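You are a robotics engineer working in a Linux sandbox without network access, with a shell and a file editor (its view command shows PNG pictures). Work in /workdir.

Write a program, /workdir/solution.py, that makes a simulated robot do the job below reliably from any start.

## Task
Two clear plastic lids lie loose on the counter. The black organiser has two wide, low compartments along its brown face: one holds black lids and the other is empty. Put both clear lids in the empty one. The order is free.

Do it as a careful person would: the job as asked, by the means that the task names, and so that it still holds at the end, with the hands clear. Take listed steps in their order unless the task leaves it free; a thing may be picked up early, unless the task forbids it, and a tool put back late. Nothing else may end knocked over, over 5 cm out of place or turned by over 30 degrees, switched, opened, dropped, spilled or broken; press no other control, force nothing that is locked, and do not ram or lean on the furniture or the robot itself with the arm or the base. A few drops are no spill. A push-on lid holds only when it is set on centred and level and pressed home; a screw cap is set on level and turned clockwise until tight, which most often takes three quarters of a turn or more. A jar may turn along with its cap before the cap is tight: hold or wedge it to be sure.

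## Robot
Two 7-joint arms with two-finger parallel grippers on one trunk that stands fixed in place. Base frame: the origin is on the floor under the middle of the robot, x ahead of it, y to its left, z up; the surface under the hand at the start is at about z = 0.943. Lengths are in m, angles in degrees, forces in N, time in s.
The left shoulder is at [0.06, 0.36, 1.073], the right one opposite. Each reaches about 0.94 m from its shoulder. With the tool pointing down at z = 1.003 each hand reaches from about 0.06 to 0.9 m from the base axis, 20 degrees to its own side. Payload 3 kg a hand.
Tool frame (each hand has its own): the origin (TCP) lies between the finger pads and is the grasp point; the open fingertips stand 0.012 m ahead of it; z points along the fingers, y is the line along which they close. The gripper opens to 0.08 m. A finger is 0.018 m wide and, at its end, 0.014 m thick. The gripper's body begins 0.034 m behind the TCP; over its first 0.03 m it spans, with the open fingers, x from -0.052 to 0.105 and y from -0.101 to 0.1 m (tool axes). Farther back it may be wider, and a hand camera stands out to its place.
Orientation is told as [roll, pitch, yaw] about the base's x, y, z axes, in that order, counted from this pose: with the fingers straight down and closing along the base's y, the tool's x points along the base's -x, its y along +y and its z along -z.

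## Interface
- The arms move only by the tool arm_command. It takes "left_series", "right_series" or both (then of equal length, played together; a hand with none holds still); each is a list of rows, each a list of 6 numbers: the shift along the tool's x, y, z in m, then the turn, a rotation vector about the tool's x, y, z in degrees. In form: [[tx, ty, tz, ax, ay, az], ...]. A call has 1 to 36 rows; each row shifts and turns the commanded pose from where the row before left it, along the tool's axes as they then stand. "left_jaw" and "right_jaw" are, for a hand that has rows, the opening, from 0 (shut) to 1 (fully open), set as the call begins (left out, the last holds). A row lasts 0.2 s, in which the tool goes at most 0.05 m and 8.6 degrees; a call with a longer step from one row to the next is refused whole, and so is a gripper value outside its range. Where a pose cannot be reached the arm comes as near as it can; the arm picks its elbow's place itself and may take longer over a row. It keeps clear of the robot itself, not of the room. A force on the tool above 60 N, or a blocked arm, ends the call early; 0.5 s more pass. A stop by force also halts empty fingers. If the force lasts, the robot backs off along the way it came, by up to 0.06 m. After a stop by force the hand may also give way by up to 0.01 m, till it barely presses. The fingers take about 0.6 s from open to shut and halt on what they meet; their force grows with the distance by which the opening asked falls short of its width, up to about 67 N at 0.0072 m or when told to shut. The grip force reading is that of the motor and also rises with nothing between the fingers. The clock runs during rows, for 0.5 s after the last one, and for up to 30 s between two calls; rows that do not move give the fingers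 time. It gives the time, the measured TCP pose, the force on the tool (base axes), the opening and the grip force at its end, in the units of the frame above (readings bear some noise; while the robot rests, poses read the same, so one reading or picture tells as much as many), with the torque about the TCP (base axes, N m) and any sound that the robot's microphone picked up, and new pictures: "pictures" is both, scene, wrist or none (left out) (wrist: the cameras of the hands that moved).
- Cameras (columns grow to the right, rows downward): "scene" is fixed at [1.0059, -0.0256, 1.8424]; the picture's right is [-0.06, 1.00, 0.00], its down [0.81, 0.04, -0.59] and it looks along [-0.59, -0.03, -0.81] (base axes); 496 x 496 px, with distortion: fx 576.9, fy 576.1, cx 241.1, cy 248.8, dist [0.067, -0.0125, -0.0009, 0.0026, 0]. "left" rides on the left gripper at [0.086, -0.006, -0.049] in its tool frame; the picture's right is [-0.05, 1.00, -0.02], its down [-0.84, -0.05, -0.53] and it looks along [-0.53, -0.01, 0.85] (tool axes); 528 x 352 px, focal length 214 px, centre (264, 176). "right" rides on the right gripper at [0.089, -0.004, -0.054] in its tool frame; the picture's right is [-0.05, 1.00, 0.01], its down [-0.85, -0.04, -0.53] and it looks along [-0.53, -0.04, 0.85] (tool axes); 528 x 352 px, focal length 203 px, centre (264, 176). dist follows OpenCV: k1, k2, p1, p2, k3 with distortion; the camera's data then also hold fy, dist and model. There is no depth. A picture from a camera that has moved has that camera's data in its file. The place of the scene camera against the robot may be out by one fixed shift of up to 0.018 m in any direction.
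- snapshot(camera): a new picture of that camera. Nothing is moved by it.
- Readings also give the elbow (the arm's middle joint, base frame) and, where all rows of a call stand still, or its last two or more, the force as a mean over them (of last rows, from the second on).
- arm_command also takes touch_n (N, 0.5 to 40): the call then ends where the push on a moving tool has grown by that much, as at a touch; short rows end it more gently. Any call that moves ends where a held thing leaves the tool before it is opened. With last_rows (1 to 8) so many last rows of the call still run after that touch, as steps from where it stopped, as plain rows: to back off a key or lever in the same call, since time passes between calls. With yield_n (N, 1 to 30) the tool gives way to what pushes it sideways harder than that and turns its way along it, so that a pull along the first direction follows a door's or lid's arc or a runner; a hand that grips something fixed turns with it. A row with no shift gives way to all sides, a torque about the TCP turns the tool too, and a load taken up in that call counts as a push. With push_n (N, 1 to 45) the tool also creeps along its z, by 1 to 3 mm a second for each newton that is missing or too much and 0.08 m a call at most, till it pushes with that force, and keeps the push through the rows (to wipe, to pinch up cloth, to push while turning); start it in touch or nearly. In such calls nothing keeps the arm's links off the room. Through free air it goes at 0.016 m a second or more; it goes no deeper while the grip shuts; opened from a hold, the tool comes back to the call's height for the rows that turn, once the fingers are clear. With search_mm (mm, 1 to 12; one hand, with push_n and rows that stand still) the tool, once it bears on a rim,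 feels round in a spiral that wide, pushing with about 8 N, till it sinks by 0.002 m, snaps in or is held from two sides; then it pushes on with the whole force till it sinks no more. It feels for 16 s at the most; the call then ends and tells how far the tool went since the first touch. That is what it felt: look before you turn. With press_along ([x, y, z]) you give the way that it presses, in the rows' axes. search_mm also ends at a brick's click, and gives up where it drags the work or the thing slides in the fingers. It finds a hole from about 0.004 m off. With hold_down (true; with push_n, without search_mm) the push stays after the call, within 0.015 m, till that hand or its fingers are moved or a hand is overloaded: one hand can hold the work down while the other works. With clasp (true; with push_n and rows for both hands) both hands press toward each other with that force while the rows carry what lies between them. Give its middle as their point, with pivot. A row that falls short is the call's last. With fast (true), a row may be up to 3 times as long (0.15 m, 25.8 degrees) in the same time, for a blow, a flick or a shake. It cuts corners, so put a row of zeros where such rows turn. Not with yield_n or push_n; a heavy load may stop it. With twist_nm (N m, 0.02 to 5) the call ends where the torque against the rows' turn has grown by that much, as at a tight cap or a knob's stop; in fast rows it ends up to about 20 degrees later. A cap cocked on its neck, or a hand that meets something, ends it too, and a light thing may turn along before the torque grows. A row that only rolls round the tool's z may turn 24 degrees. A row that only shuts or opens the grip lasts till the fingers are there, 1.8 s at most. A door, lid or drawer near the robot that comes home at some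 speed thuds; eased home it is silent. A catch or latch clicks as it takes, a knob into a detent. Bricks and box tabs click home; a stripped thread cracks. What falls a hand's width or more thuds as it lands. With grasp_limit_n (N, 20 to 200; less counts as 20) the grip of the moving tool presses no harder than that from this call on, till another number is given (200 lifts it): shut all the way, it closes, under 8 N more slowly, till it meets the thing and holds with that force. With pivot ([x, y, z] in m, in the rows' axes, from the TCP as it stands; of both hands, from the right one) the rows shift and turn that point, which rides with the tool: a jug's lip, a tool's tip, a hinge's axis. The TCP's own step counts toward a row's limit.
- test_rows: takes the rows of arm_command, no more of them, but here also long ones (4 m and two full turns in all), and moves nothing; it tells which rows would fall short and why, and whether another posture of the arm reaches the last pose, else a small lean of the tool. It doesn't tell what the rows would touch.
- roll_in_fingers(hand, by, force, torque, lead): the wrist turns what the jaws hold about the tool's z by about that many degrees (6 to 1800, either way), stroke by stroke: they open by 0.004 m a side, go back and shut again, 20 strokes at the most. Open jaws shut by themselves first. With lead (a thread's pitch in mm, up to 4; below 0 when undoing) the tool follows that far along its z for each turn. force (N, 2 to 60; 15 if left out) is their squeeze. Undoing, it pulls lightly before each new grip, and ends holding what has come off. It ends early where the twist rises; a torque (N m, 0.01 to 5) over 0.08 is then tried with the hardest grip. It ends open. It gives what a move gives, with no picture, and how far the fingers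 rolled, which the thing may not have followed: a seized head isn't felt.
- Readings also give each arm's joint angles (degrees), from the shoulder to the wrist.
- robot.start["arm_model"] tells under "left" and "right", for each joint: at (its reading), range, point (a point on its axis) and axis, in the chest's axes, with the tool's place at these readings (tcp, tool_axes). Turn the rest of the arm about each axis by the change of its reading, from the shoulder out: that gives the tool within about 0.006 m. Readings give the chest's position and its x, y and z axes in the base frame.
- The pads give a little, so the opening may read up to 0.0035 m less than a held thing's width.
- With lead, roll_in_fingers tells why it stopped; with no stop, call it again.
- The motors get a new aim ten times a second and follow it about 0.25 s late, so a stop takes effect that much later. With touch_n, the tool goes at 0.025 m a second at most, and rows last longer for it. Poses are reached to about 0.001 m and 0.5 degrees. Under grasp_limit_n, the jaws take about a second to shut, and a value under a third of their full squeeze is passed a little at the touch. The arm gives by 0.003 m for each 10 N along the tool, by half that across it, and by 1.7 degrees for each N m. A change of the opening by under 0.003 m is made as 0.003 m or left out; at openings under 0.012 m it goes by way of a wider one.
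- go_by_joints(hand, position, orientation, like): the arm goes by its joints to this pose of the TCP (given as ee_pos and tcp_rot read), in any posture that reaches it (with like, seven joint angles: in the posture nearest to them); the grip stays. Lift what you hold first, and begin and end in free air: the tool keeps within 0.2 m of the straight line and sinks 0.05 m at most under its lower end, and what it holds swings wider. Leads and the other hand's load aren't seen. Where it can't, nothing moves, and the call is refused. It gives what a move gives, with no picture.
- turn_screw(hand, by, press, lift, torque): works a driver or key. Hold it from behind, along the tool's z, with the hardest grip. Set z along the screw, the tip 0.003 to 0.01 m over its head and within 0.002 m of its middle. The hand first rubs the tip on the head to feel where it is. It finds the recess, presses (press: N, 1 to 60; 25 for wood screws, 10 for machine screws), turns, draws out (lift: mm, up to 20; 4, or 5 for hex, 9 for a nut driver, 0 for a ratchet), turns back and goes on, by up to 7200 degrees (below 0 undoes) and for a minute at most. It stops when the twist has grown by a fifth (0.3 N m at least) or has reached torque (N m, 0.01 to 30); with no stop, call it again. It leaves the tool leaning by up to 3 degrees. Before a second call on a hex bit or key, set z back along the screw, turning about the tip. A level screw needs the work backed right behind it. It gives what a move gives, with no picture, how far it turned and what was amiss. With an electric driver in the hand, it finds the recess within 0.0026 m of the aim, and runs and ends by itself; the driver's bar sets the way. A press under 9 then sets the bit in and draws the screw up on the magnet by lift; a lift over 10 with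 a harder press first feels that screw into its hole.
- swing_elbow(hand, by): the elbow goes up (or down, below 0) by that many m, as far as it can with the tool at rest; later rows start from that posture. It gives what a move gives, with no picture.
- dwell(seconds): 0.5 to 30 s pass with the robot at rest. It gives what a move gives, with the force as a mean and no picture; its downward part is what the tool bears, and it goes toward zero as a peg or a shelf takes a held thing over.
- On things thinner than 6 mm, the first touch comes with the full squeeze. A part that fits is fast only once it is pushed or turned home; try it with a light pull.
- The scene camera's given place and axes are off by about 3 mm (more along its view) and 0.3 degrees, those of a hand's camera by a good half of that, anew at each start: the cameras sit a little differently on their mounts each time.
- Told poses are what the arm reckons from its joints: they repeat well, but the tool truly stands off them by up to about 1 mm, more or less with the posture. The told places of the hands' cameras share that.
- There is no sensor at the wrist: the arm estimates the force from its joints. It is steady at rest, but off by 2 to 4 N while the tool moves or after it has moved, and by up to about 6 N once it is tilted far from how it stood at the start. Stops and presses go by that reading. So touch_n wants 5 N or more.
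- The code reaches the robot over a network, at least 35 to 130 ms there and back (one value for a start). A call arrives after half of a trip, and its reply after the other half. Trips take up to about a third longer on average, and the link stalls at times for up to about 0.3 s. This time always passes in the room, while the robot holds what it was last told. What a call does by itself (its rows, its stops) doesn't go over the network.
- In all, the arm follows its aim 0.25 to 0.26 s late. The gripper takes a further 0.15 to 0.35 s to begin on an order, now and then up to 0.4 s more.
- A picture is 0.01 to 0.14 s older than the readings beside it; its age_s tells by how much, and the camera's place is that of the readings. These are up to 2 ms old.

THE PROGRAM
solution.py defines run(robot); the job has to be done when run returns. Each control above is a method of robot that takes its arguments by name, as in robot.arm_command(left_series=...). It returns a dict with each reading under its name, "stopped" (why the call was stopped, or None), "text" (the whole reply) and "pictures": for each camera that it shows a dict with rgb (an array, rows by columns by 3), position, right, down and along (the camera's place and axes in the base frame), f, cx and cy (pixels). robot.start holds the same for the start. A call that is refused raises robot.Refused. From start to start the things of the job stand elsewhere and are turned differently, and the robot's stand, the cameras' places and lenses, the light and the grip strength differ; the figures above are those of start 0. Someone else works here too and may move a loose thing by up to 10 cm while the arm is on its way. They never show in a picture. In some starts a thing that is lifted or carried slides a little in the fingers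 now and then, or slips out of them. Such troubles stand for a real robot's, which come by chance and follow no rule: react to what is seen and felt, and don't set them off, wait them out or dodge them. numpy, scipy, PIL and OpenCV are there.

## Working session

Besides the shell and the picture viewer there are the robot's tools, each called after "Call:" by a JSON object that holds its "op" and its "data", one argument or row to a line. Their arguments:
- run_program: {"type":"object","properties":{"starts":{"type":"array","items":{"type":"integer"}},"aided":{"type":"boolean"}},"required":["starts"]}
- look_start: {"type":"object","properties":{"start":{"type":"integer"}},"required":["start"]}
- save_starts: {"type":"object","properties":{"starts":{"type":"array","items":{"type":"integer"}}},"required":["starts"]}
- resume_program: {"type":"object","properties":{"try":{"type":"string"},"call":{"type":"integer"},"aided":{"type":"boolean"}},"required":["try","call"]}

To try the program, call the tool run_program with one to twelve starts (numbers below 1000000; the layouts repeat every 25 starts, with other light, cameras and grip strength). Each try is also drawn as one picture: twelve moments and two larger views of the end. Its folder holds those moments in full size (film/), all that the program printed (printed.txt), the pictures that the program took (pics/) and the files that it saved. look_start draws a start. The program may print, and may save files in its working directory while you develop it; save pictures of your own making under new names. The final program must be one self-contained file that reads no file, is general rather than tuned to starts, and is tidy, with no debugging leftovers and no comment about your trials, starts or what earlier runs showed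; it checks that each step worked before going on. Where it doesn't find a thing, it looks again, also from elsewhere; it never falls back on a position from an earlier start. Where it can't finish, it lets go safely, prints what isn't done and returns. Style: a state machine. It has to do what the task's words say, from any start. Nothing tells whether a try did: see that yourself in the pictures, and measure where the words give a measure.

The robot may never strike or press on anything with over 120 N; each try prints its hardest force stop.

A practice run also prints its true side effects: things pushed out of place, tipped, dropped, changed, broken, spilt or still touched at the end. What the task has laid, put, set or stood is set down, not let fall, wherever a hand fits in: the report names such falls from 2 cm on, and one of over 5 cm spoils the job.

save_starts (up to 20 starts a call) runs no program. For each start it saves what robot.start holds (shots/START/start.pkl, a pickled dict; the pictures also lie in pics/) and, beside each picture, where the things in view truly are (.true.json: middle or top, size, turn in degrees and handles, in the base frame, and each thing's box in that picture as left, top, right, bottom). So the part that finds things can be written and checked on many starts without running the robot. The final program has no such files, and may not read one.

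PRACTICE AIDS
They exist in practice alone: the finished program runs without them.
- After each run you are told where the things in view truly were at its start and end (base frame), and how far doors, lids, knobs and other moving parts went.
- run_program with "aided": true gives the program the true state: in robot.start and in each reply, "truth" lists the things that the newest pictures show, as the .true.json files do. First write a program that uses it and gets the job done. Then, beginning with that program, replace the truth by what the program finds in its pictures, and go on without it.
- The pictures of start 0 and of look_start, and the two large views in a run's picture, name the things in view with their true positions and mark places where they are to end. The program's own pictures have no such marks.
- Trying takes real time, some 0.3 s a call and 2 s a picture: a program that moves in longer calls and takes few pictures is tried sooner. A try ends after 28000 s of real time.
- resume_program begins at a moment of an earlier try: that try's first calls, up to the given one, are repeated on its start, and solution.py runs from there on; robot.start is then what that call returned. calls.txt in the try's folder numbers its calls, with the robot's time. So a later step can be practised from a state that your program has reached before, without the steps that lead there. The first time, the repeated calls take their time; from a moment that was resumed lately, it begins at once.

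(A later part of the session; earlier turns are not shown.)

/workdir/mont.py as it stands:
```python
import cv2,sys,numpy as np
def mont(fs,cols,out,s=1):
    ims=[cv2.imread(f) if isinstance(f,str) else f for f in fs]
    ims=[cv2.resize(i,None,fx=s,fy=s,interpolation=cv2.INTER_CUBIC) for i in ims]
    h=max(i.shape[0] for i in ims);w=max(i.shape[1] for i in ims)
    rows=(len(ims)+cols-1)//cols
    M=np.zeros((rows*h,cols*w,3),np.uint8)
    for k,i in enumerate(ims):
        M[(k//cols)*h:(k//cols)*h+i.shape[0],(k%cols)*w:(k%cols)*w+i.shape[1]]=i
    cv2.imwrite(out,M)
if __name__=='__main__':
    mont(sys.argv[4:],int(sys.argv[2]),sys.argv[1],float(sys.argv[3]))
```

Call:
{"op": "run_program", "data": {
  "starts": [25],
  "aided": true
}}

```text
start 25: the program ran to its end; ended at 163 s after 57 calls; force stops 0; side effects: the hand isn't clear of clear lid; picture: runs/010_start25/film.png
truly, at the start (base frame, m): clear lid middle [0.563, -0.234, 0.952], turned -61.0 degrees; organiser front left bay top [0.733, -0.016, 0.947], turned -99.0 degrees; clear lid middle [0.571, 0.155, 0.952], turned 103.0 degrees; black lid middle [0.698, -0.155, 1.035], turned -122.0 degrees; black lid middle [0.698, -0.155, 1.027], turned 92.0 degrees; black lid middle [0.698, -0.155, 1.019], turned -9.0 degrees; black lid middle [0.698, -0.155, 1.011], turned 137.0 degrees; black lid middle [0.698, -0.154, 1.003], turned -32.0 degrees; black lid middle [0.698, -0.154, 0.995], turned 2.0 degrees; black lid middle [0.698, -0.154, 0.987], turned 81.0 degrees; black lid middle [0.698, -0.154, 0.979], turned -88.0 degrees; paper cup middle [0.835, -0.176, 1.114], turned -17.0 degrees; black lid middle [0.698, -0.154, 0.971], turned -144.0 degrees; black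 lid middle [0.698, -0.154, 0.964], turned -21.0 degrees
truly, at the end (base frame, m): clear lid middle [0.563, -0.234, 0.952], turned -61.0 degrees; organiser front left bay top [0.733, -0.016, 0.947], turned -99.0 degrees; clear lid middle [0.312, -0.073, 0.952], turned 99.0 degrees; top counter chest drawer middle [0.574, 0.052, 0.806], slid to 0.0 (shut 0.0, open 0.475); clear plastic cup middle [0.502, -0.564, 0.995], turned -129.0 degrees; clear plastic cup middle [0.392, -0.66, 0.995], turned -14.0 degrees; lid middle [0.402, -0.381, 0.747], turned -95.0 degrees; black lid middle [0.698, -0.154, 0.971], turned -144.0 degrees; black lid middle [0.698, -0.154, 0.979], turned -88.0 degrees; black lid middle [0.698, -0.154, 0.987], turned 81.0 degrees; black lid middle [0.698, -0.154, 0.995], turned 2.0 degrees; black lid middle [0.698, -0.154, 1.003], turned -32.0 degrees; black lid middle [0.698, -0.155, 1.011], turned 137.0 degrees; black lid middle [0.698, -0.155, 1.019], turned -9.0 degrees; black lid middle [0.698, -0.155, 1.027], turned 92.0 degrees; black lid middle [0.698, -0.155, 1.035], turned -122.0 degrees
truly, parts that move: top counter chest drawer slides from 0 (shut) to 475 (open) mm: 0 at the start, 0 to 0 on the way, 0 at the end; second counter chest drawer slides from 0 (shut) to 475 (open) mm: 0 at the start, 0 to 0 on the way, 0 at the end
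, 'foot_top_z': [0.943, 0.962]}, {'name': 'paper cup', 'centre': [0.72, 0.461, 0.989], 'size': [0.08, 0.08, 0.092], 'yaw': -44.0, 'tilt': 0, 'foot_top_z': [0.943, 1.035]}, {'name': 'clear plastic cup', 'centre': [0.502, -0.564, 0.995], 'size': [0.087, 0.087, 0.105], 'yaw': -129.0, 'tilt': 0, 'foot_top_z': [0.943, 1.048]}, {'name': 'black cup organiser', 'centre': [0.782, -0.09, 1.026], 'size': [0.268, 0.268, 0.166], 'yaw': -99.0, 'tilt': 0, 'foot_top_z': [0.943, 1.109]}, {'name': 'black lid', 'centre': [0.698, -0.154, 0.964], 'size': [0.086, 0.086, 0.018], 'yaw': -21.0, 'tilt': 0, 'foot_top_z': [0.955, 0.973]}, {'name': 'black lid', 'centre': [0.698, -0.154, 0.971], 'size': [0.086, 0.086, 0.018], 'yaw': -144.0, 'tilt': 0, 'foot_top_z': [0.962, 0.981]}, {'name': 'black lid', 'centre': [0.698, -0.154, 0.979], 'size': [0.086, 0.086, 0.018], 'yaw': -88.0, 'tilt': 1, 'foot_top_z': [0.97, 0.989]}, {'name': 'black lid', 'centre': [0.698, -0.154, 0.987], 'size': [0.086, 0.086, 0.018], 'yaw': 81.0, 'tilt': 1, 'foot_top_z': [0.978, 0.997]}, {'name': 'black lid', 'centre': [0.698, -0.154, 0.995], 'size': [0.086, 0.086, 0.018], 'yaw': 2.0, 'tilt': 1, 'foot_top_z': [0.985, 1.005]}, {'name': 'black lid', 'centre': [0.698, -0.154, 1.003], 'size': [0.086, 0.086, 0.018], 'yaw': -32.0, 'tilt': 1, 'foot_top_z': [0.993, 1.014]}, {'name': 'black lid', 'centre': [0.698, -0.155, 1.011], 'size': [0.086, 0.086, 0.018], 'yaw': 137.0, 'tilt': 1, 'foot_top_z': [1.001, 1.022]}, {'name': 'black lid', 'centre': [0.698, -0.155, 1.019], 'size': [0.086, 0.086, 0.018], 'yaw': -9.0, 'tilt': 2, 'foot_top_z': [1.009, 1.029]}, {'name': 'black lid', 'centre': [0.698, -0.155, 1.027], 'size': [0.086, 0.086, 0.018], 'yaw': 92.0, 'tilt': 2, 'foot_top_z': [1.017, 1.038]}, {'name': 'black lid', 'centre': [0.698, -0.155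, 1.035], 'size': [0.086, 0.086, 0.018], 'yaw': -122.0, 'tilt': 2, 'foot_top_z': [1.024, 1.046]}], 'pictures': {}}
[ 0.0522 -0.      0.006 ]
[0.0515 0.0005 0.0056]
[ 0.0511 -0.0001  0.0058]
[ 0.0512 -0.0004  0.0059]
inside 0.007693999999999989
r 0.0204 0 20 w 0.0045 18.8 [ 0.0004 -0.0106  0.018 ] 8
r 0.0188 0 20 w 0.0048 17.1 [-0.     -0.0108  0.0197] 8
r 0.0197 0 20 w 0.0035 18.5 [-0.0005 -0.0081  0.0254] 0
r 0.0228 0.005 20 w 0.0048 17.6 [-0.0037 -0.0113  0.0189] 8
r 0.0227 0 30 w 0.0045 26.7 [ 0.     -0.0112  0.0193] 8
r 0.0272 0 20 w 0.0035 18.0 [-0.0002 -0.0083  0.0262] 1
r 0.0294 0 20 w 0.0035 22.6 [-0.0004 -0.0078  0.0262] 1
r 0.0312 0 20 w 0.0035 19.3 [-0.0002 -0.0081  0.0265] 1
```

```bash
cd /workdir && ls && cat lib0.py
```

```text
aided1.py
cam.py
g.py
kin.py
lib0.py
mont.py
ovl.py
pics
prof.py
runs
shots
solution.py
start0
t1.py
v
import numpy as np, pickle
from scipy.spatial.transform import Rotation as Rot
R0=np.diag([-1.,1,-1])
def rpy2R(r): return Rot.from_euler('xyz',r,degrees=True).as_matrix()@R0
def R2rpy(R): return Rot.from_matrix(R@R0.T).as_euler('xyz',degrees=True)
class Arm:
    def __init__(s,robot,h):
        s.v=True;s.r=robot;s.h=h;s.last=robot.start;s.sync()
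    def meas(s): return np.array(s.last[s.h+'_ee_pos']),rpy2R(s.last[s.h+'_tcp_rot'])
    def sync(s): s.p,s.R=s.meas()
    def rows(s,p,R,step=0.04,ang=8):
        p=np.array(p,float)
        rv=Rot.from_matrix(s.R.T@R).as_rotvec()
        n=max(1,int(np.ceil(np.linalg.norm(p-s.p)/step)),int(np.ceil(np.degrees(np.linalg.norm(rv))/ang)))
        out=[];Rc=s.R
        for i in range(n):
            out.append([*map(float,Rc.T@(p-s.p)/n),*map(float,np.degrees(rv)/n)])
            Rc=Rc@Rot.from_rotvec(rv/n).as_matrix()
        return out
    def go(s,p,R=None,step=0.04,ang=8,jaw=None,still=0,**k):
        R=s.R if R is None else R
        rows=s.rows(p,R,step,ang)+[[0]*6]*still
        pics=k.pop('pictures',None)
        while rows:
            a={s.h+'_series':rows[:36]};rows=rows[36:]
            if jaw is not None:a[s.h+'_jaw']=jaw
            if pics and not rows:a['pictures']=pics
            s.last=s.r.arm_command(**a,**k)
            if s.last['stopped']: break
        if s.last['stopped']: s.sync()
        else: s.p,s.R=np.array(p,float),R
        if s.v: print(s.h,'go',np.round(p,4),'->',s.last[s.h+'_ee_pos'],s.last[s.h+'_tcp_rot'],'F',s.last[s.h+'_ft_force'],'w',s.last[s.h+'_grip_width'],s.last[s.h+'_grip_force'],(s.last['stopped'] or '')[22:70])
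        return s.last
def lid(r,near,v=True):
    ls=[t for t in r['truth'] if t['name']=='clear lid']
    if not ls: print('   no lid seen');return near
    t=min(ls,key=lambda t:np.linalg.norm(np.array(t['centre'])-near))
    if v:print('   lid',t['centre'],t['tilt'],t['foot_top_z'])
    return np.array(t['centre'])
def Rz(a): return Rot.from_euler('z',a,degrees=True).as_matrix()
def Ry(a): return Rot.from_euler('y',a,degrees=True).as_matrix()
def Rx(a): return Rot.from_euler('x',a,degrees=True).as_matrix()
class Kin:
    def __init__(s,start,hand):
        m=start['arm_model'][hand];C=np.array(start['chest axes']).T;o=np.array(start['chest position'])
        s.at=np.radians(m['at']);s.lim=np.radians(m['range']);s.pt=np.array(m['point'])@C.T+o
        s.ax=np.array(m['axis'])@C.T;s.ax/=np.linalg.norm(s.ax,axis=1)[:,None]
        s.tcp=C@m['tcp']+o;s.R=C@np.array(m['tool_axes']).T
        s.K=np.array([np.cross(np.eye(3),a) for a in s.ax]);s.K2=s.K@s.K
    def fk(s,q):
        R=np.eye(3);t=np.zeros(3);P=np.empty((7,3));A=np.empty((7,3));d=q-s.at
        Q=np.eye(3)+np.sin(d)[:,None,None]*s.K+(1-np.cos(d))[:,None,None]*s.K2
        for i in range(7):
            P[i]=R@s.pt[i]+t;A[i]=R@s.ax[i];R=R@Q[i];t=P[i]-R@s.pt[i]
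        return R@s.tcp+t,R@s.R,P,A
    def ik(s,p,R,q,it=80):
        q=np.array(q,float);mid=s.lim.mean(1);half=(s.lim[:,1]-s.lim[:,0])/2
        for k in range(it):
            x,Rx_,P,A=s.fk(q)
            e=np.r_[p-x,.3*Rot.from_matrix(R@Rx_.T).as_rotvec()]
            J=np.vstack([np.cross(A,x-P).T,.3*A.T]);Ji=J.T@np.linalg.inv(J@J.T+1e-4*np.eye(6))
            dq=Ji@e
            if k<it-10: dq+=(np.eye(7)-Ji@J)@(-.3*((q-mid)/half)**5)
            q=np.clip(q+dq*min(1,.3/(np.abs(dq).max()+1e-9)),s.lim[:,0],s.lim[:,1])
        return q,np.linalg.norm(e),P
```

```bash
cd /workdir && cat aided1.py && cat cam.py && cat g.py && cut -c1-900 runs/010_start25/printed.txt | head -5
```

```text
import numpy as np, pickle
from scipy.spatial.transform import Rotation as Rot
R0=np.diag([-1.,1,-1])
def rpy2R(r): return Rot.from_euler('xyz',r,degrees=True).as_matrix()@R0
def R2rpy(R): return Rot.from_matrix(R@R0.T).as_euler('xyz',degrees=True)
class Arm:
    def __init__(s,robot,h):
        s.v=True;s.r=robot;s.h=h;s.last=robot.start;s.sync()
    def meas(s): return np.array(s.last[s.h+'_ee_pos']),rpy2R(s.last[s.h+'_tcp_rot'])
    def sync(s): s.p,s.R=s.meas()
    def rows(s,p,R,step=0.04,ang=8):
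        p=np.array(p,float)
        rv=Rot.from_matrix(s.R.T@R).as_rotvec()
        n=max(1,int(np.ceil(np.linalg.norm(p-s.p)/step)),int(np.ceil(np.degrees(np.linalg.norm(rv))/ang)))
        out=[];Rc=s.R
        for i in range(n):
            out.append([*map(float,Rc.T@(p-s.p)/n),*map(float,np.degrees(rv)/n)])
            Rc=Rc@Rot.from_rotvec(rv/n).as_matrix()
        return out
    def go(s,p,R=None,step=0.04,ang=8,jaw=None,still=0,**k):
        R=s.R if R is None else R
        rows=s.rows(p,R,step,ang)+[[0]*6]*still
        pics=k.pop('pictures',None)
        while rows:
            a={s.h+'_series':rows[:36]};rows=rows[36:]
            if jaw is not None:a[s.h+'_jaw']=jaw
            if pics and not rows:a['pictures']=pics
            s.last=s.r.arm_command(**a,**k)
            if s.last['stopped']: break
        if s.last['stopped']: s.sync()
        else: s.p,s.R=np.array(p,float),R
        if s.v: print(s.h,'go',np.round(p,4),'->',s.last[s.h+'_ee_pos'],s.last[s.h+'_tcp_rot'],'F',s.last[s.h+'_ft_force'],'w',s.last[s.h+'_grip_width'],s.last[s.h+'_grip_force'],(s.last['stopped'] or '')[22:70])
        return s.last
def lid(r,near,v=True):
    ls=[t for t in r['truth'] if t['name']=='clear lid']
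    if not ls: print('   no lid seen');return near
    t=min(ls,key=lambda t:np.linalg.norm(np.array(t['centre'])-near))
    if v:print('   lid',t['centre'],t['tilt'],t['foot_top_z'])
    return np.array(t['centre'])
def Rz(a): return Rot.from_euler('z',a,degrees=True).as_matrix()
def Ry(a): return Rot.from_euler('y',a,degrees=True).as_matrix()
def Rx(a): return Rot.from_euler('x',a,degrees=True).as_matrix()
class Kin:
    def __init__(s,start,hand):
        m=start['arm_model'][hand];C=np.array(start['chest axes']).T;o=np.array(start['chest position'])
        s.at=np.radians(m['at']);s.lim=np.radians(m['range']);s.pt=np.array(m['point'])@C.T+o
        s.ax=np.array(m['axis'])@C.T;s.ax/=np.linalg.norm(s.ax,axis=1)[:,None]
        s.tcp=C@m['tcp']+o;s.R=C@np.array(m['tool_axes']).T
        s.K=np.array([np.cross(np.eye(3),a) for a in s.ax]);s.K2=s.K@s.K
    def fk(s,q):
        R=np.eye(3);t=np.zeros(3);P=np.empty((7,3));A=np.empty((7,3));d=q-s.at
        Q=np.eye(3)+np.sin(d)[:,None,None]*s.K+(1-np.cos(d))[:,None,None]*s.K2
        for i in range(7):
            P[i]=R@s.pt[i]+t;A[i]=R@s.ax[i];R=R@Q[i];t=P[i]-R@s.pt[i]
        return R@s.tcp+t,R@s.R,P,A
    def ik(s,p,R,q,it=80):
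        q=np.array(q,float);mid=s.lim.mean(1);half=(s.lim[:,1]-s.lim[:,0])/2
        for k in range(it):
            x,Rx_,P,A=s.fk(q)
            e=np.r_[p-x,.3*Rot.from_matrix(R@Rx_.T).as_rotvec()]
            J=np.vstack([np.cross(A,x-P).T,.3*A.T]);Ji=J.T@np.linalg.inv(J@J.T+1e-4*np.eye(6))
            dq=Ji@e
            if k<it-10: dq+=(np.eye(7)-Ji@J)@(-.3*((q-mid)/half)**5)
            q=np.clip(q+dq*min(1,.3/(np.abs(dq).max()+1e-9)),s.lim[:,0],s.lim[:,1])
        return q,np.linalg.norm(e),P
np.set_printoptions(suppress=True)
def run(robot):
    A={h:Arm(robot,h) for h in('left','right')};S={'left':1,'right':-1};log=[]
    for a in A.values():a.v=False
    def keep(tag,r):
        log.append((tag,{k:v for k,v in r.items()}));return r
    try: job(robot,A,S,keep)
    finally: pickle.dump(log,open('log.pkl','wb'))
def job(robot,A,S,keep):
    st=keep('start',robot.start);D=rpy2R([0,0,0])
    b=[t for t in st['truth'] if 'bay' in t['name']][0];O=np.array(b['top'])-[0,0,.004];B=Rz(b['yaw']+90);Z=O[2];W=lambda *p:O+B@np.array(p)
    lids=[np.array(t['centre']) for t in st['truth'] if t['name']=='clear lid']
    for h,a in A.items(): keep('far',a.go([.55,S[h]*.19,1.28],D,pictures='wrist',still=1))
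    for h,a in A.items(): keep('near',a.go([.36,S[h]*.19,1.28],Ry(8)@D,pictures='wrist',still=1))
    def park(h):
        a=A[h];a.last=robot.go_by_joints(hand=h,position=[.38,S[h]*.42,1.3],orientation=[0,0,0],like=[0,-20,0,110,0,90,0]);a.sync()
    def Hh(h,g): return Ry(g)@np.array([[0,S[h],0],[0,0,S[h]],[1,0,0.]]).T
    def stretch(h,p,R):
        d=p-.207*R[:,2]-[.06,S[h]*.36,1.073];al=d@R[:,2];return np.hypot(al,np.sqrt(d@d-al*al)-.088)
    opts=[(abs(y)/100+stretch(h,W(-.053,0,.076),B@Rz(y)@Hh(h,51)),h,y) for h in A for y in range(-15,16,3) if stretch(h,W(-.053,0,.076),B@Rz(y)@Hh(h,51))<.712]
    _,hp,yo=min(opts);print('placer',hp,yo,round(_,3))
    A['right'].go([.38,-.42,1.3],D)
    a=A['left'];E=[]
    for y in(.1,-.1):
        a.go([.19,y,Z+.08],D,jaw=0);a.go([.19,y,Z],D,step=.02)
        a.go([.45,y,Z],D,step=.008,touch_n=5);E.append(np.array([a.p[0]+.009,a.p[1],Z]));a.go(a.p-[.01,0,0]);a.go(a.p+[0,0,.08])
    t=(E[0]-E[1])/np.linalg.norm(E[0]-E[1]);n=np.array([t[1],-t[0],0]);e0=(E[0]+E[1])/2+n*.014*abs(t[0]);N=np.array([n,t,[0,0,1]]).T
    print('edge',e0.round(4),n.round(3));keep('edge',dict(e=e0,n=n))
    park('left')
    e=e0-t*S[hp]*.07
    lids.sort(key=lambda c:np.linalg.norm(c-e))
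    for k,c in enumerate(lids):
        h='left' if c[1]>0 else 'right';a=A[h]
        def at(z): return np.array([c[0],c[1],Z+z])
        c=lid(keep('over',a.go(at(.15)+[.02,0,0],D,jaw=.875,pictures='wrist',still=1)),c,False)
        g=e+n*.011
        for _ in range(4):
            d=(g-c)*[1,1,0];d/=np.linalg.norm(d);R=rpy2R([0,0,np.degrees(np.arctan2(-d[1],-d[0]))]);c0=c
            c=lid(keep('hover',a.go(at(.055)-d*.052,R,pictures='wrist',still=2)),c,False)
            if np.linalg.norm(c-c0)<.004:break
            print('moved',(c-c0).round(3))
        a.go(at(.0165)-d*.052,R,step=.01,still=1)
        if k==0: print(robot.test_rows(**{h+'_series':a.rows(g-d*.042+[0,0,.0165],R,1,90)+[[0,0,0,0,0,-120*S[h]]]})['text'][:400] if st['left_ee_pos'][0]<.39 else '')
        r=keep('pushed',a.go(g-d*.042+[0,0,.0165],R,step=.012,pictures='wrist',still=1));c=lid(r,g,False);print('inside',round((c-e)@n,4),round((c-e)@t,4),r[h+'_joint angles'])
        a.go(a.p-d*.01);c=lid(keep('atedge',a.go(a.p+[0,0,.12],step=.02,pictures='wrist')),c,False)
        if h!=hp: park(h)
        h=hp;a=A[h];H=N@Hh(h,0);p=c-n*((c-e)@n);p[2]=Z+.0165
        a.last=robot.go_by_joints(hand=h,position=list(p-n*.04+[0,0,.16]),orientation=list(R2rpy(H)),like=[85,10,0,140,-95,88,60]);a.sync()
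        def see(tag,r,show=True):
            keep(tag,r);q,R=a.meas();ts=[t for t in r['truth'] if t['name']=='clear lid']
            if not ts: print(tag,'no lid');return
            t=min(ts,key=lambda t:np.linalg.norm(t['centre']-q))
            if show:print(tag,'err',round(np.linalg.norm(q-a.p),4),'w',r[h+'_grip_width'],'tool',np.round(R.T@(t['centre']-q),3),'org',np.round(B.T@(t['centre']-O),3),t['tilt'],(r['stopped'] or '')[:70])
        see('prepinch',a.go(p-n*.07+[0,0,.06],H,jaw=.65,pictures='wrist'),False)
        a.go(p-n*.065,H);a.go(p-n*.015,H,step=.01)
        a.go(a.p,H,jaw=0,grasp_limit_n=20,still=12)
        a.go(a.p+[0,0,.03],H,step=.006)
        see('lifted',a.go(a.p+n*.03,H,step=.01,pictures='wrist'))
        gam=(51,38)[k];fl=(.004,.023)[k];al=np.radians(gam)
        a.go(p+n*.07+[0,0,.085],N@Hh(h,gam),step=.02,ang=5)
        H=B@Rz(yo if k==0 else 0)@Hh(h,gam);dn=-S[h]*H[:,1]
        T=W(-.066+.006+(.056-fl-.002)/np.tan(al),.003,fl+.002)-H[:,2]*.0745-dn*.0167
        T=T-B[:,1]*((T-O)@B[:,1]-.003)
        see('preplace',a.go(W(-.17,0,.105),H,step=.02,pictures='wrist'),False)
        a.go(W(-.125,0,.14),H,step=.02)
        see('above',a.go(T+[0,0,.045]-B[:,0]*.025,H,step=.015,pictures='wrist'));print(a.last[h+'_joint angles'])
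        a.go(T,H,step=.005)
        a.go(T,H,jaw=.75,grasp_limit_n=200,still=3)
        see('back',a.go(T-H[:,2]*.045,H,step=.008,pictures='wrist'))
        a.go(T-H[:,2]*.045+dn*.018,H,jaw=0,still=4)
        see('push1',a.go(W(-.078,.003,.061),H,step=.003,pictures='wrist'))
        a.go(W(-.055,.003,.061),H,step=.003)
        a.go(W(-.075,.003,.09),H,step=.01)
        see('end',a.go(W(-.1,0,.17),H,step=.02,jaw=1,pictures='wrist'))
        park(h)
import numpy as np,json,cv2
def load(p):
    c=json.load(open(p+'.json'));c={k:(np.array(v) if isinstance(v,list) else v) for k,v in c.items()}
    c['rgb']=cv2.imread(p+'.png')[:,:,::-1].copy();return c
def axes(c): return np.array([c['right'],c['down'],c['along']])
def proj(c,P):
    q=(np.asarray(P)-c['position'])@axes(c).T
    x=q[...,0]/q[...,2];y=q[...,1]/q[...,2]
    if 'dist' in c:
        k1,k2,p1,p2,k3=c['dist'];r=x*x+y*y;k=1+k1*r+k2*r*r+k3*r**3
        x,y=x*k+2*p1*x*y+p2*(r+2*x*x),y*k+p1*(r+2*y*y)+2*p2*x*y
    return np.stack([c['f']*x+c['cx'],c.get('fy',c['f'])*y+c['cy']],-1)
def ray(c,u,v):
    if 'dist' in c:
        K=np.array([[c['f'],0,c['cx']],[0,c['fy'],c['cy']],[0,0,1]])
        x,y=cv2.undistortPoints(np.array([[[u,v]]],float),K,np.array(c['dist'],float))[0,0]
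    else: x,y=(u-c['cx'])/c['f'],(v-c['cy'])/c['f']
    d=np.array([x,y,1])@axes(c);return d/np.linalg.norm(d)
def tri(obs):
    A=np.zeros((3,3));b=np.zeros(3)
    for c,u,v in obs:
        d=ray(c,u,v);M=np.eye(3)-np.outer(d,d);A+=M;b+=M@c['position']
    P=np.linalg.solve(A,b)
    return P,[np.round(proj(c,P)-[u,v],1) for c,u,v in obs]
def hit(c,u,v,p0,n):
    d=ray(c,u,v);return c['position']+d*((np.array(p0)-c['position'])@n)/(d@n)
def truth(s):
    th={}
    for c in ['scene','left','right']:
        for t in json.load(open(f'shots/{s}/pics/000_{c}.true.json'))['things']: th[(t['name'],tuple(t.get('centre',t.get('top'))))]=t
    th=list(th.values())
    return [t for t in th if 'bay' in t['name']][0],[t for t in th if t['name']=='clear lid']
def ortho(c,z,x0,x1,y0,y1,res):
    X,Y=np.meshgrid(np.arange(x1,x0,-res),np.arange(y1,y0,-res),indexing='ij')
    P=np.stack([X,Y,X*0+z],-1);q=(proj(c,P)-.5).astype(np.float32)
    q[((P-c['position'])@c['along'])<.02]=-9
    return cv2.remap(c['rgb'],q[...,0],q[...,1],cv2.INTER_LINEAR)
import cv2,numpy as np,sys
from mont import mont
def gam(f,g=0.5):
    i=cv2.imread(f) if isinstance(f,str) else f
    return (255*(i/255.)**g).astype(np.uint8)
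if __name__=='__main__':
    mont([gam(f) for f in sys.argv[4:]],int(sys.argv[2]),sys.argv[1],float(sys.argv[3]))
{'stopped': None, 'text': 'left hand would fall short: row 2 (row 2: joint 7 at its end (1 is at the shoulder); short by 0.0 m and 48.0 degrees; another posture of the arm reaches the last pose)', 'left hand would fall short': 'row 2 (row 2: joint 7 at its end (1 is at the shoulder); short by 0.0 m and 48.0 degrees; another posture of the arm reaches the last pose)', 'truth': [{'name': 'clear lid', 'centre': [0.563, -0.234, 0.952], 'size': [0.097, 0.097, 0.019], 'yaw': -61.0, 'tilt': 0, 'foot_top_z': [0.943, 0.962]}, {'name': 'organiser front left bay', 'top': [0.733, -0.016, 0.947], 'size': [0.12, 0.132], 'yaw': -99.0}, {'name': 'clear lid', 'centre': [0.571, 0.155, 0.952], 'size': [0.097, 0.097, 0.019], 'yaw': 103.0, 'tilt': 0, 'foot_top_z': [0.943, 0.962]}, {'name': 'paper cup', 'centre': [0.72, 0.461, 0.989], 'size': [0.08, 0.08, 0.092], 'yaw': -44.0, 'tilt': 0, 'foot_top_z': [0.943,
{'stopped': None, 'text': 'every row is in reach', 'every row is in reach': '', 'truth': [{'name': 'clear lid', 'centre': [0.563, -0.234, 0.952], 'size': [0.097, 0.097, 0.019], 'yaw': -61.0, 'tilt': 0, 'foot_top_z': [0.943, 0.962]}, {'name': 'organiser front left bay', 'top': [0.733, -0.016, 0.947], 'size': [0.12, 0.132], 'yaw': -99.0}, {'name': 'clear lid', 'centre': [0.571, 0.155, 0.952], 'size': [0.097, 0.097, 0.019], 'yaw': 103.0, 'tilt': 0, 'foot_top_z': [0.943, 0.962]}, {'name': 'paper cup', 'centre': [0.72, 0.461, 0.989], 'size': [0.08, 0.08, 0.092], 'yaw': -44.0, 'tilt': 0, 'foot_top_z': [0.943, 1.035]}, {'name': 'clear plastic cup', 'centre': [0.502, -0.564, 0.995], 'size': [0.087, 0.087, 0.105], 'yaw': -129.0, 'tilt': 0, 'foot_top_z': [0.943, 1.048]}, {'name': 'black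 cup organiser', 'centre': [0.782, -0.09, 1.026], 'size': [0.268, 0.268, 0.166], 'yaw': -99.0, 'tilt': 0, 'foot_t
[ 0.0522 -0.      0.006 ]
[0.0515 0.0005 0.0056]
[ 0.0511 -0.0001  0.0058]
```

```bash
cd /workdir && cat mont.py; python3 g.py v/a.jpg 3 0.9 shots/0/pics/000_scene.png shots/0/pics/000_left.png shots/0/pics/000_right.png shots/7/pics/000_scene.png shots/7/pics/000_left.png shots/7/pics/000_right.png; ls runs; cat solution.py | sed -n 60,200p
```

```text
import cv2,sys,numpy as np
def mont(fs,cols,out,s=1):
    ims=[cv2.imread(f) if isinstance(f,str) else f for f in fs]
    ims=[cv2.resize(i,None,fx=s,fy=s,interpolation=cv2.INTER_CUBIC) for i in ims]
    h=max(i.shape[0] for i in ims);w=max(i.shape[1] for i in ims)
    rows=(len(ims)+cols-1)//cols
    M=np.zeros((rows*h,cols*w,3),np.uint8)
    for k,i in enumerate(ims):
        M[(k//cols)*h:(k//cols)*h+i.shape[0],(k%cols)*w:(k%cols)*w+i.shape[1]]=i
    cv2.imwrite(out,M)
if __name__=='__main__':
    mont(sys.argv[4:],int(sys.argv[2]),sys.argv[1],float(sys.argv[3]))
003_start0
004_start0
005_start0
006_start0
007_start0
008_start0
009_start25
009_start38
009_start43
010_start25
            e=np.r_[p-x,.3*Rot.from_matrix(R@Rx_.T).as_rotvec()]
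            J=np.vstack([np.cross(A,x-P).T,.3*A.T]);Ji=J.T@np.linalg.inv(J@J.T+1e-4*np.eye(6))
            dq=Ji@e
            if k<it-10: dq+=(np.eye(7)-Ji@J)@(-.3*((q-mid)/half)**5)
            q=np.clip(q+dq*min(1,.3/(np.abs(dq).max()+1e-9)),s.lim[:,0],s.lim[:,1])
        return q,np.linalg.norm(e),P
np.set_printoptions(suppress=True)
def run(robot):
    a=Arm(robot,'left');Rr=Arm(robot,'right');a.v=Rr.v=False;log=[]
    c=np.array([0.571,0.155,0.952]);Z=0.943;e=np.array([.3138,.0004,Z]);n=np.array([.994,-.108,0]);t=np.array([.108,.994,0]);e=e-t*.07;N=np.array([n,t,[0,0,1]]).T
    N=Rot.from_matrix(N).as_matrix()
    def at(z): return np.array([c[0],c[1],Z+z])
    D=rpy2R([0,0,0]);Rr.go([.38,-.42,1.3],D)
    c=lid(a.go(at(.1),D,jaw=.044/.08,pictures='wrist',still=3),c,False)
    g=e+n*.007
    for _ in range(3):
        d=(g-c)*[1,1,0];d/=np.linalg.norm(d);R=rpy2R([0,0,np.degrees(np.arctan2(-d[1],-d[0]))])
        c=lid(a.go(at(.055)-d*.062,R,pictures='wrist',still=2),c,False)
    a.go(at(.0155)-d*.062+np.cross(d,[0,0,.01]),R,step=.01,still=1)
    print(robot.test_rows(left_series=a.rows(g-d*.042+[0,0,.0165],R,1,90)+[[0,0,0,0,0,-120]]))
    print(robot.test_rows(left_series=a.rows(g-d*.042+[0,0,.0165],R,1,90)))
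    for back in (.25,.15,.08,.052):
        r=a.go(g-d*back+[0,0,.0155],R,step=.01,pictures='wrist',still=1);c=lid(r,a.p,False);print((R.T@(c-a.meas()[0])).round(4))
    a.go(a.p-d*.01);c=lid(a.go(a.p+[0,0,.12],step=.02,pictures='wrist'),c,False);print('inside',(c-e)@n)
    H=N@np.array([[0,1,0],[0,0,1],[1,0,0.]]).T
    a.last=robot.go_by_joints(hand='left',position=list(e-n*.04+[0,0,.17]),orientation=list(R2rpy(H)),like=[85,10,0,140,-95,88,60]);a.sync()
    a.go(e-n*.07+[0,0,.07],H,jaw=.65);a.go(e-n*.07+[0,0,.0165],H)
    for rr,lat,f in((.021,0,20),(.023,0,20),(.025,0,20),(.023,.005,20),(.023,0,30),(.027,0,20),(.029,0,20),(.031,0,20)):
        p=at(.0175)-n*rr+t*lat
        if (p-e)@n>-.013: p-=n*((p-e)@n+.013)
        a.go(p,H,step=.005,still=1);r0=(c-a.meas()[0])@n
        a.go(p,H,jaw=0,grasp_limit_n=f,still=14)
        r=a.go(p+[0,0,.025],H,step=.004,still=8,pictures='wrist');log.append(r);q,R=a.meas()
        T=min([x for x in r['truth'] if x['name']=='clear lid'],key=lambda x:np.linalg.norm(x['centre']-q))
        print('r',round(r0,4),lat,f,'w',r['left_grip_width'],r['left_grip_force'],(R.T@(T['centre']-q)).round(4),T['tilt'])
        a.go(p+n*(.007-(T['centre']-e)@n),H,step=.004);r=a.go(a.p,H,jaw=.65,still=3,pictures='wrist');c=lid(r,c,False)
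    pickle.dump(log,open('log.pkl','wb'))
```

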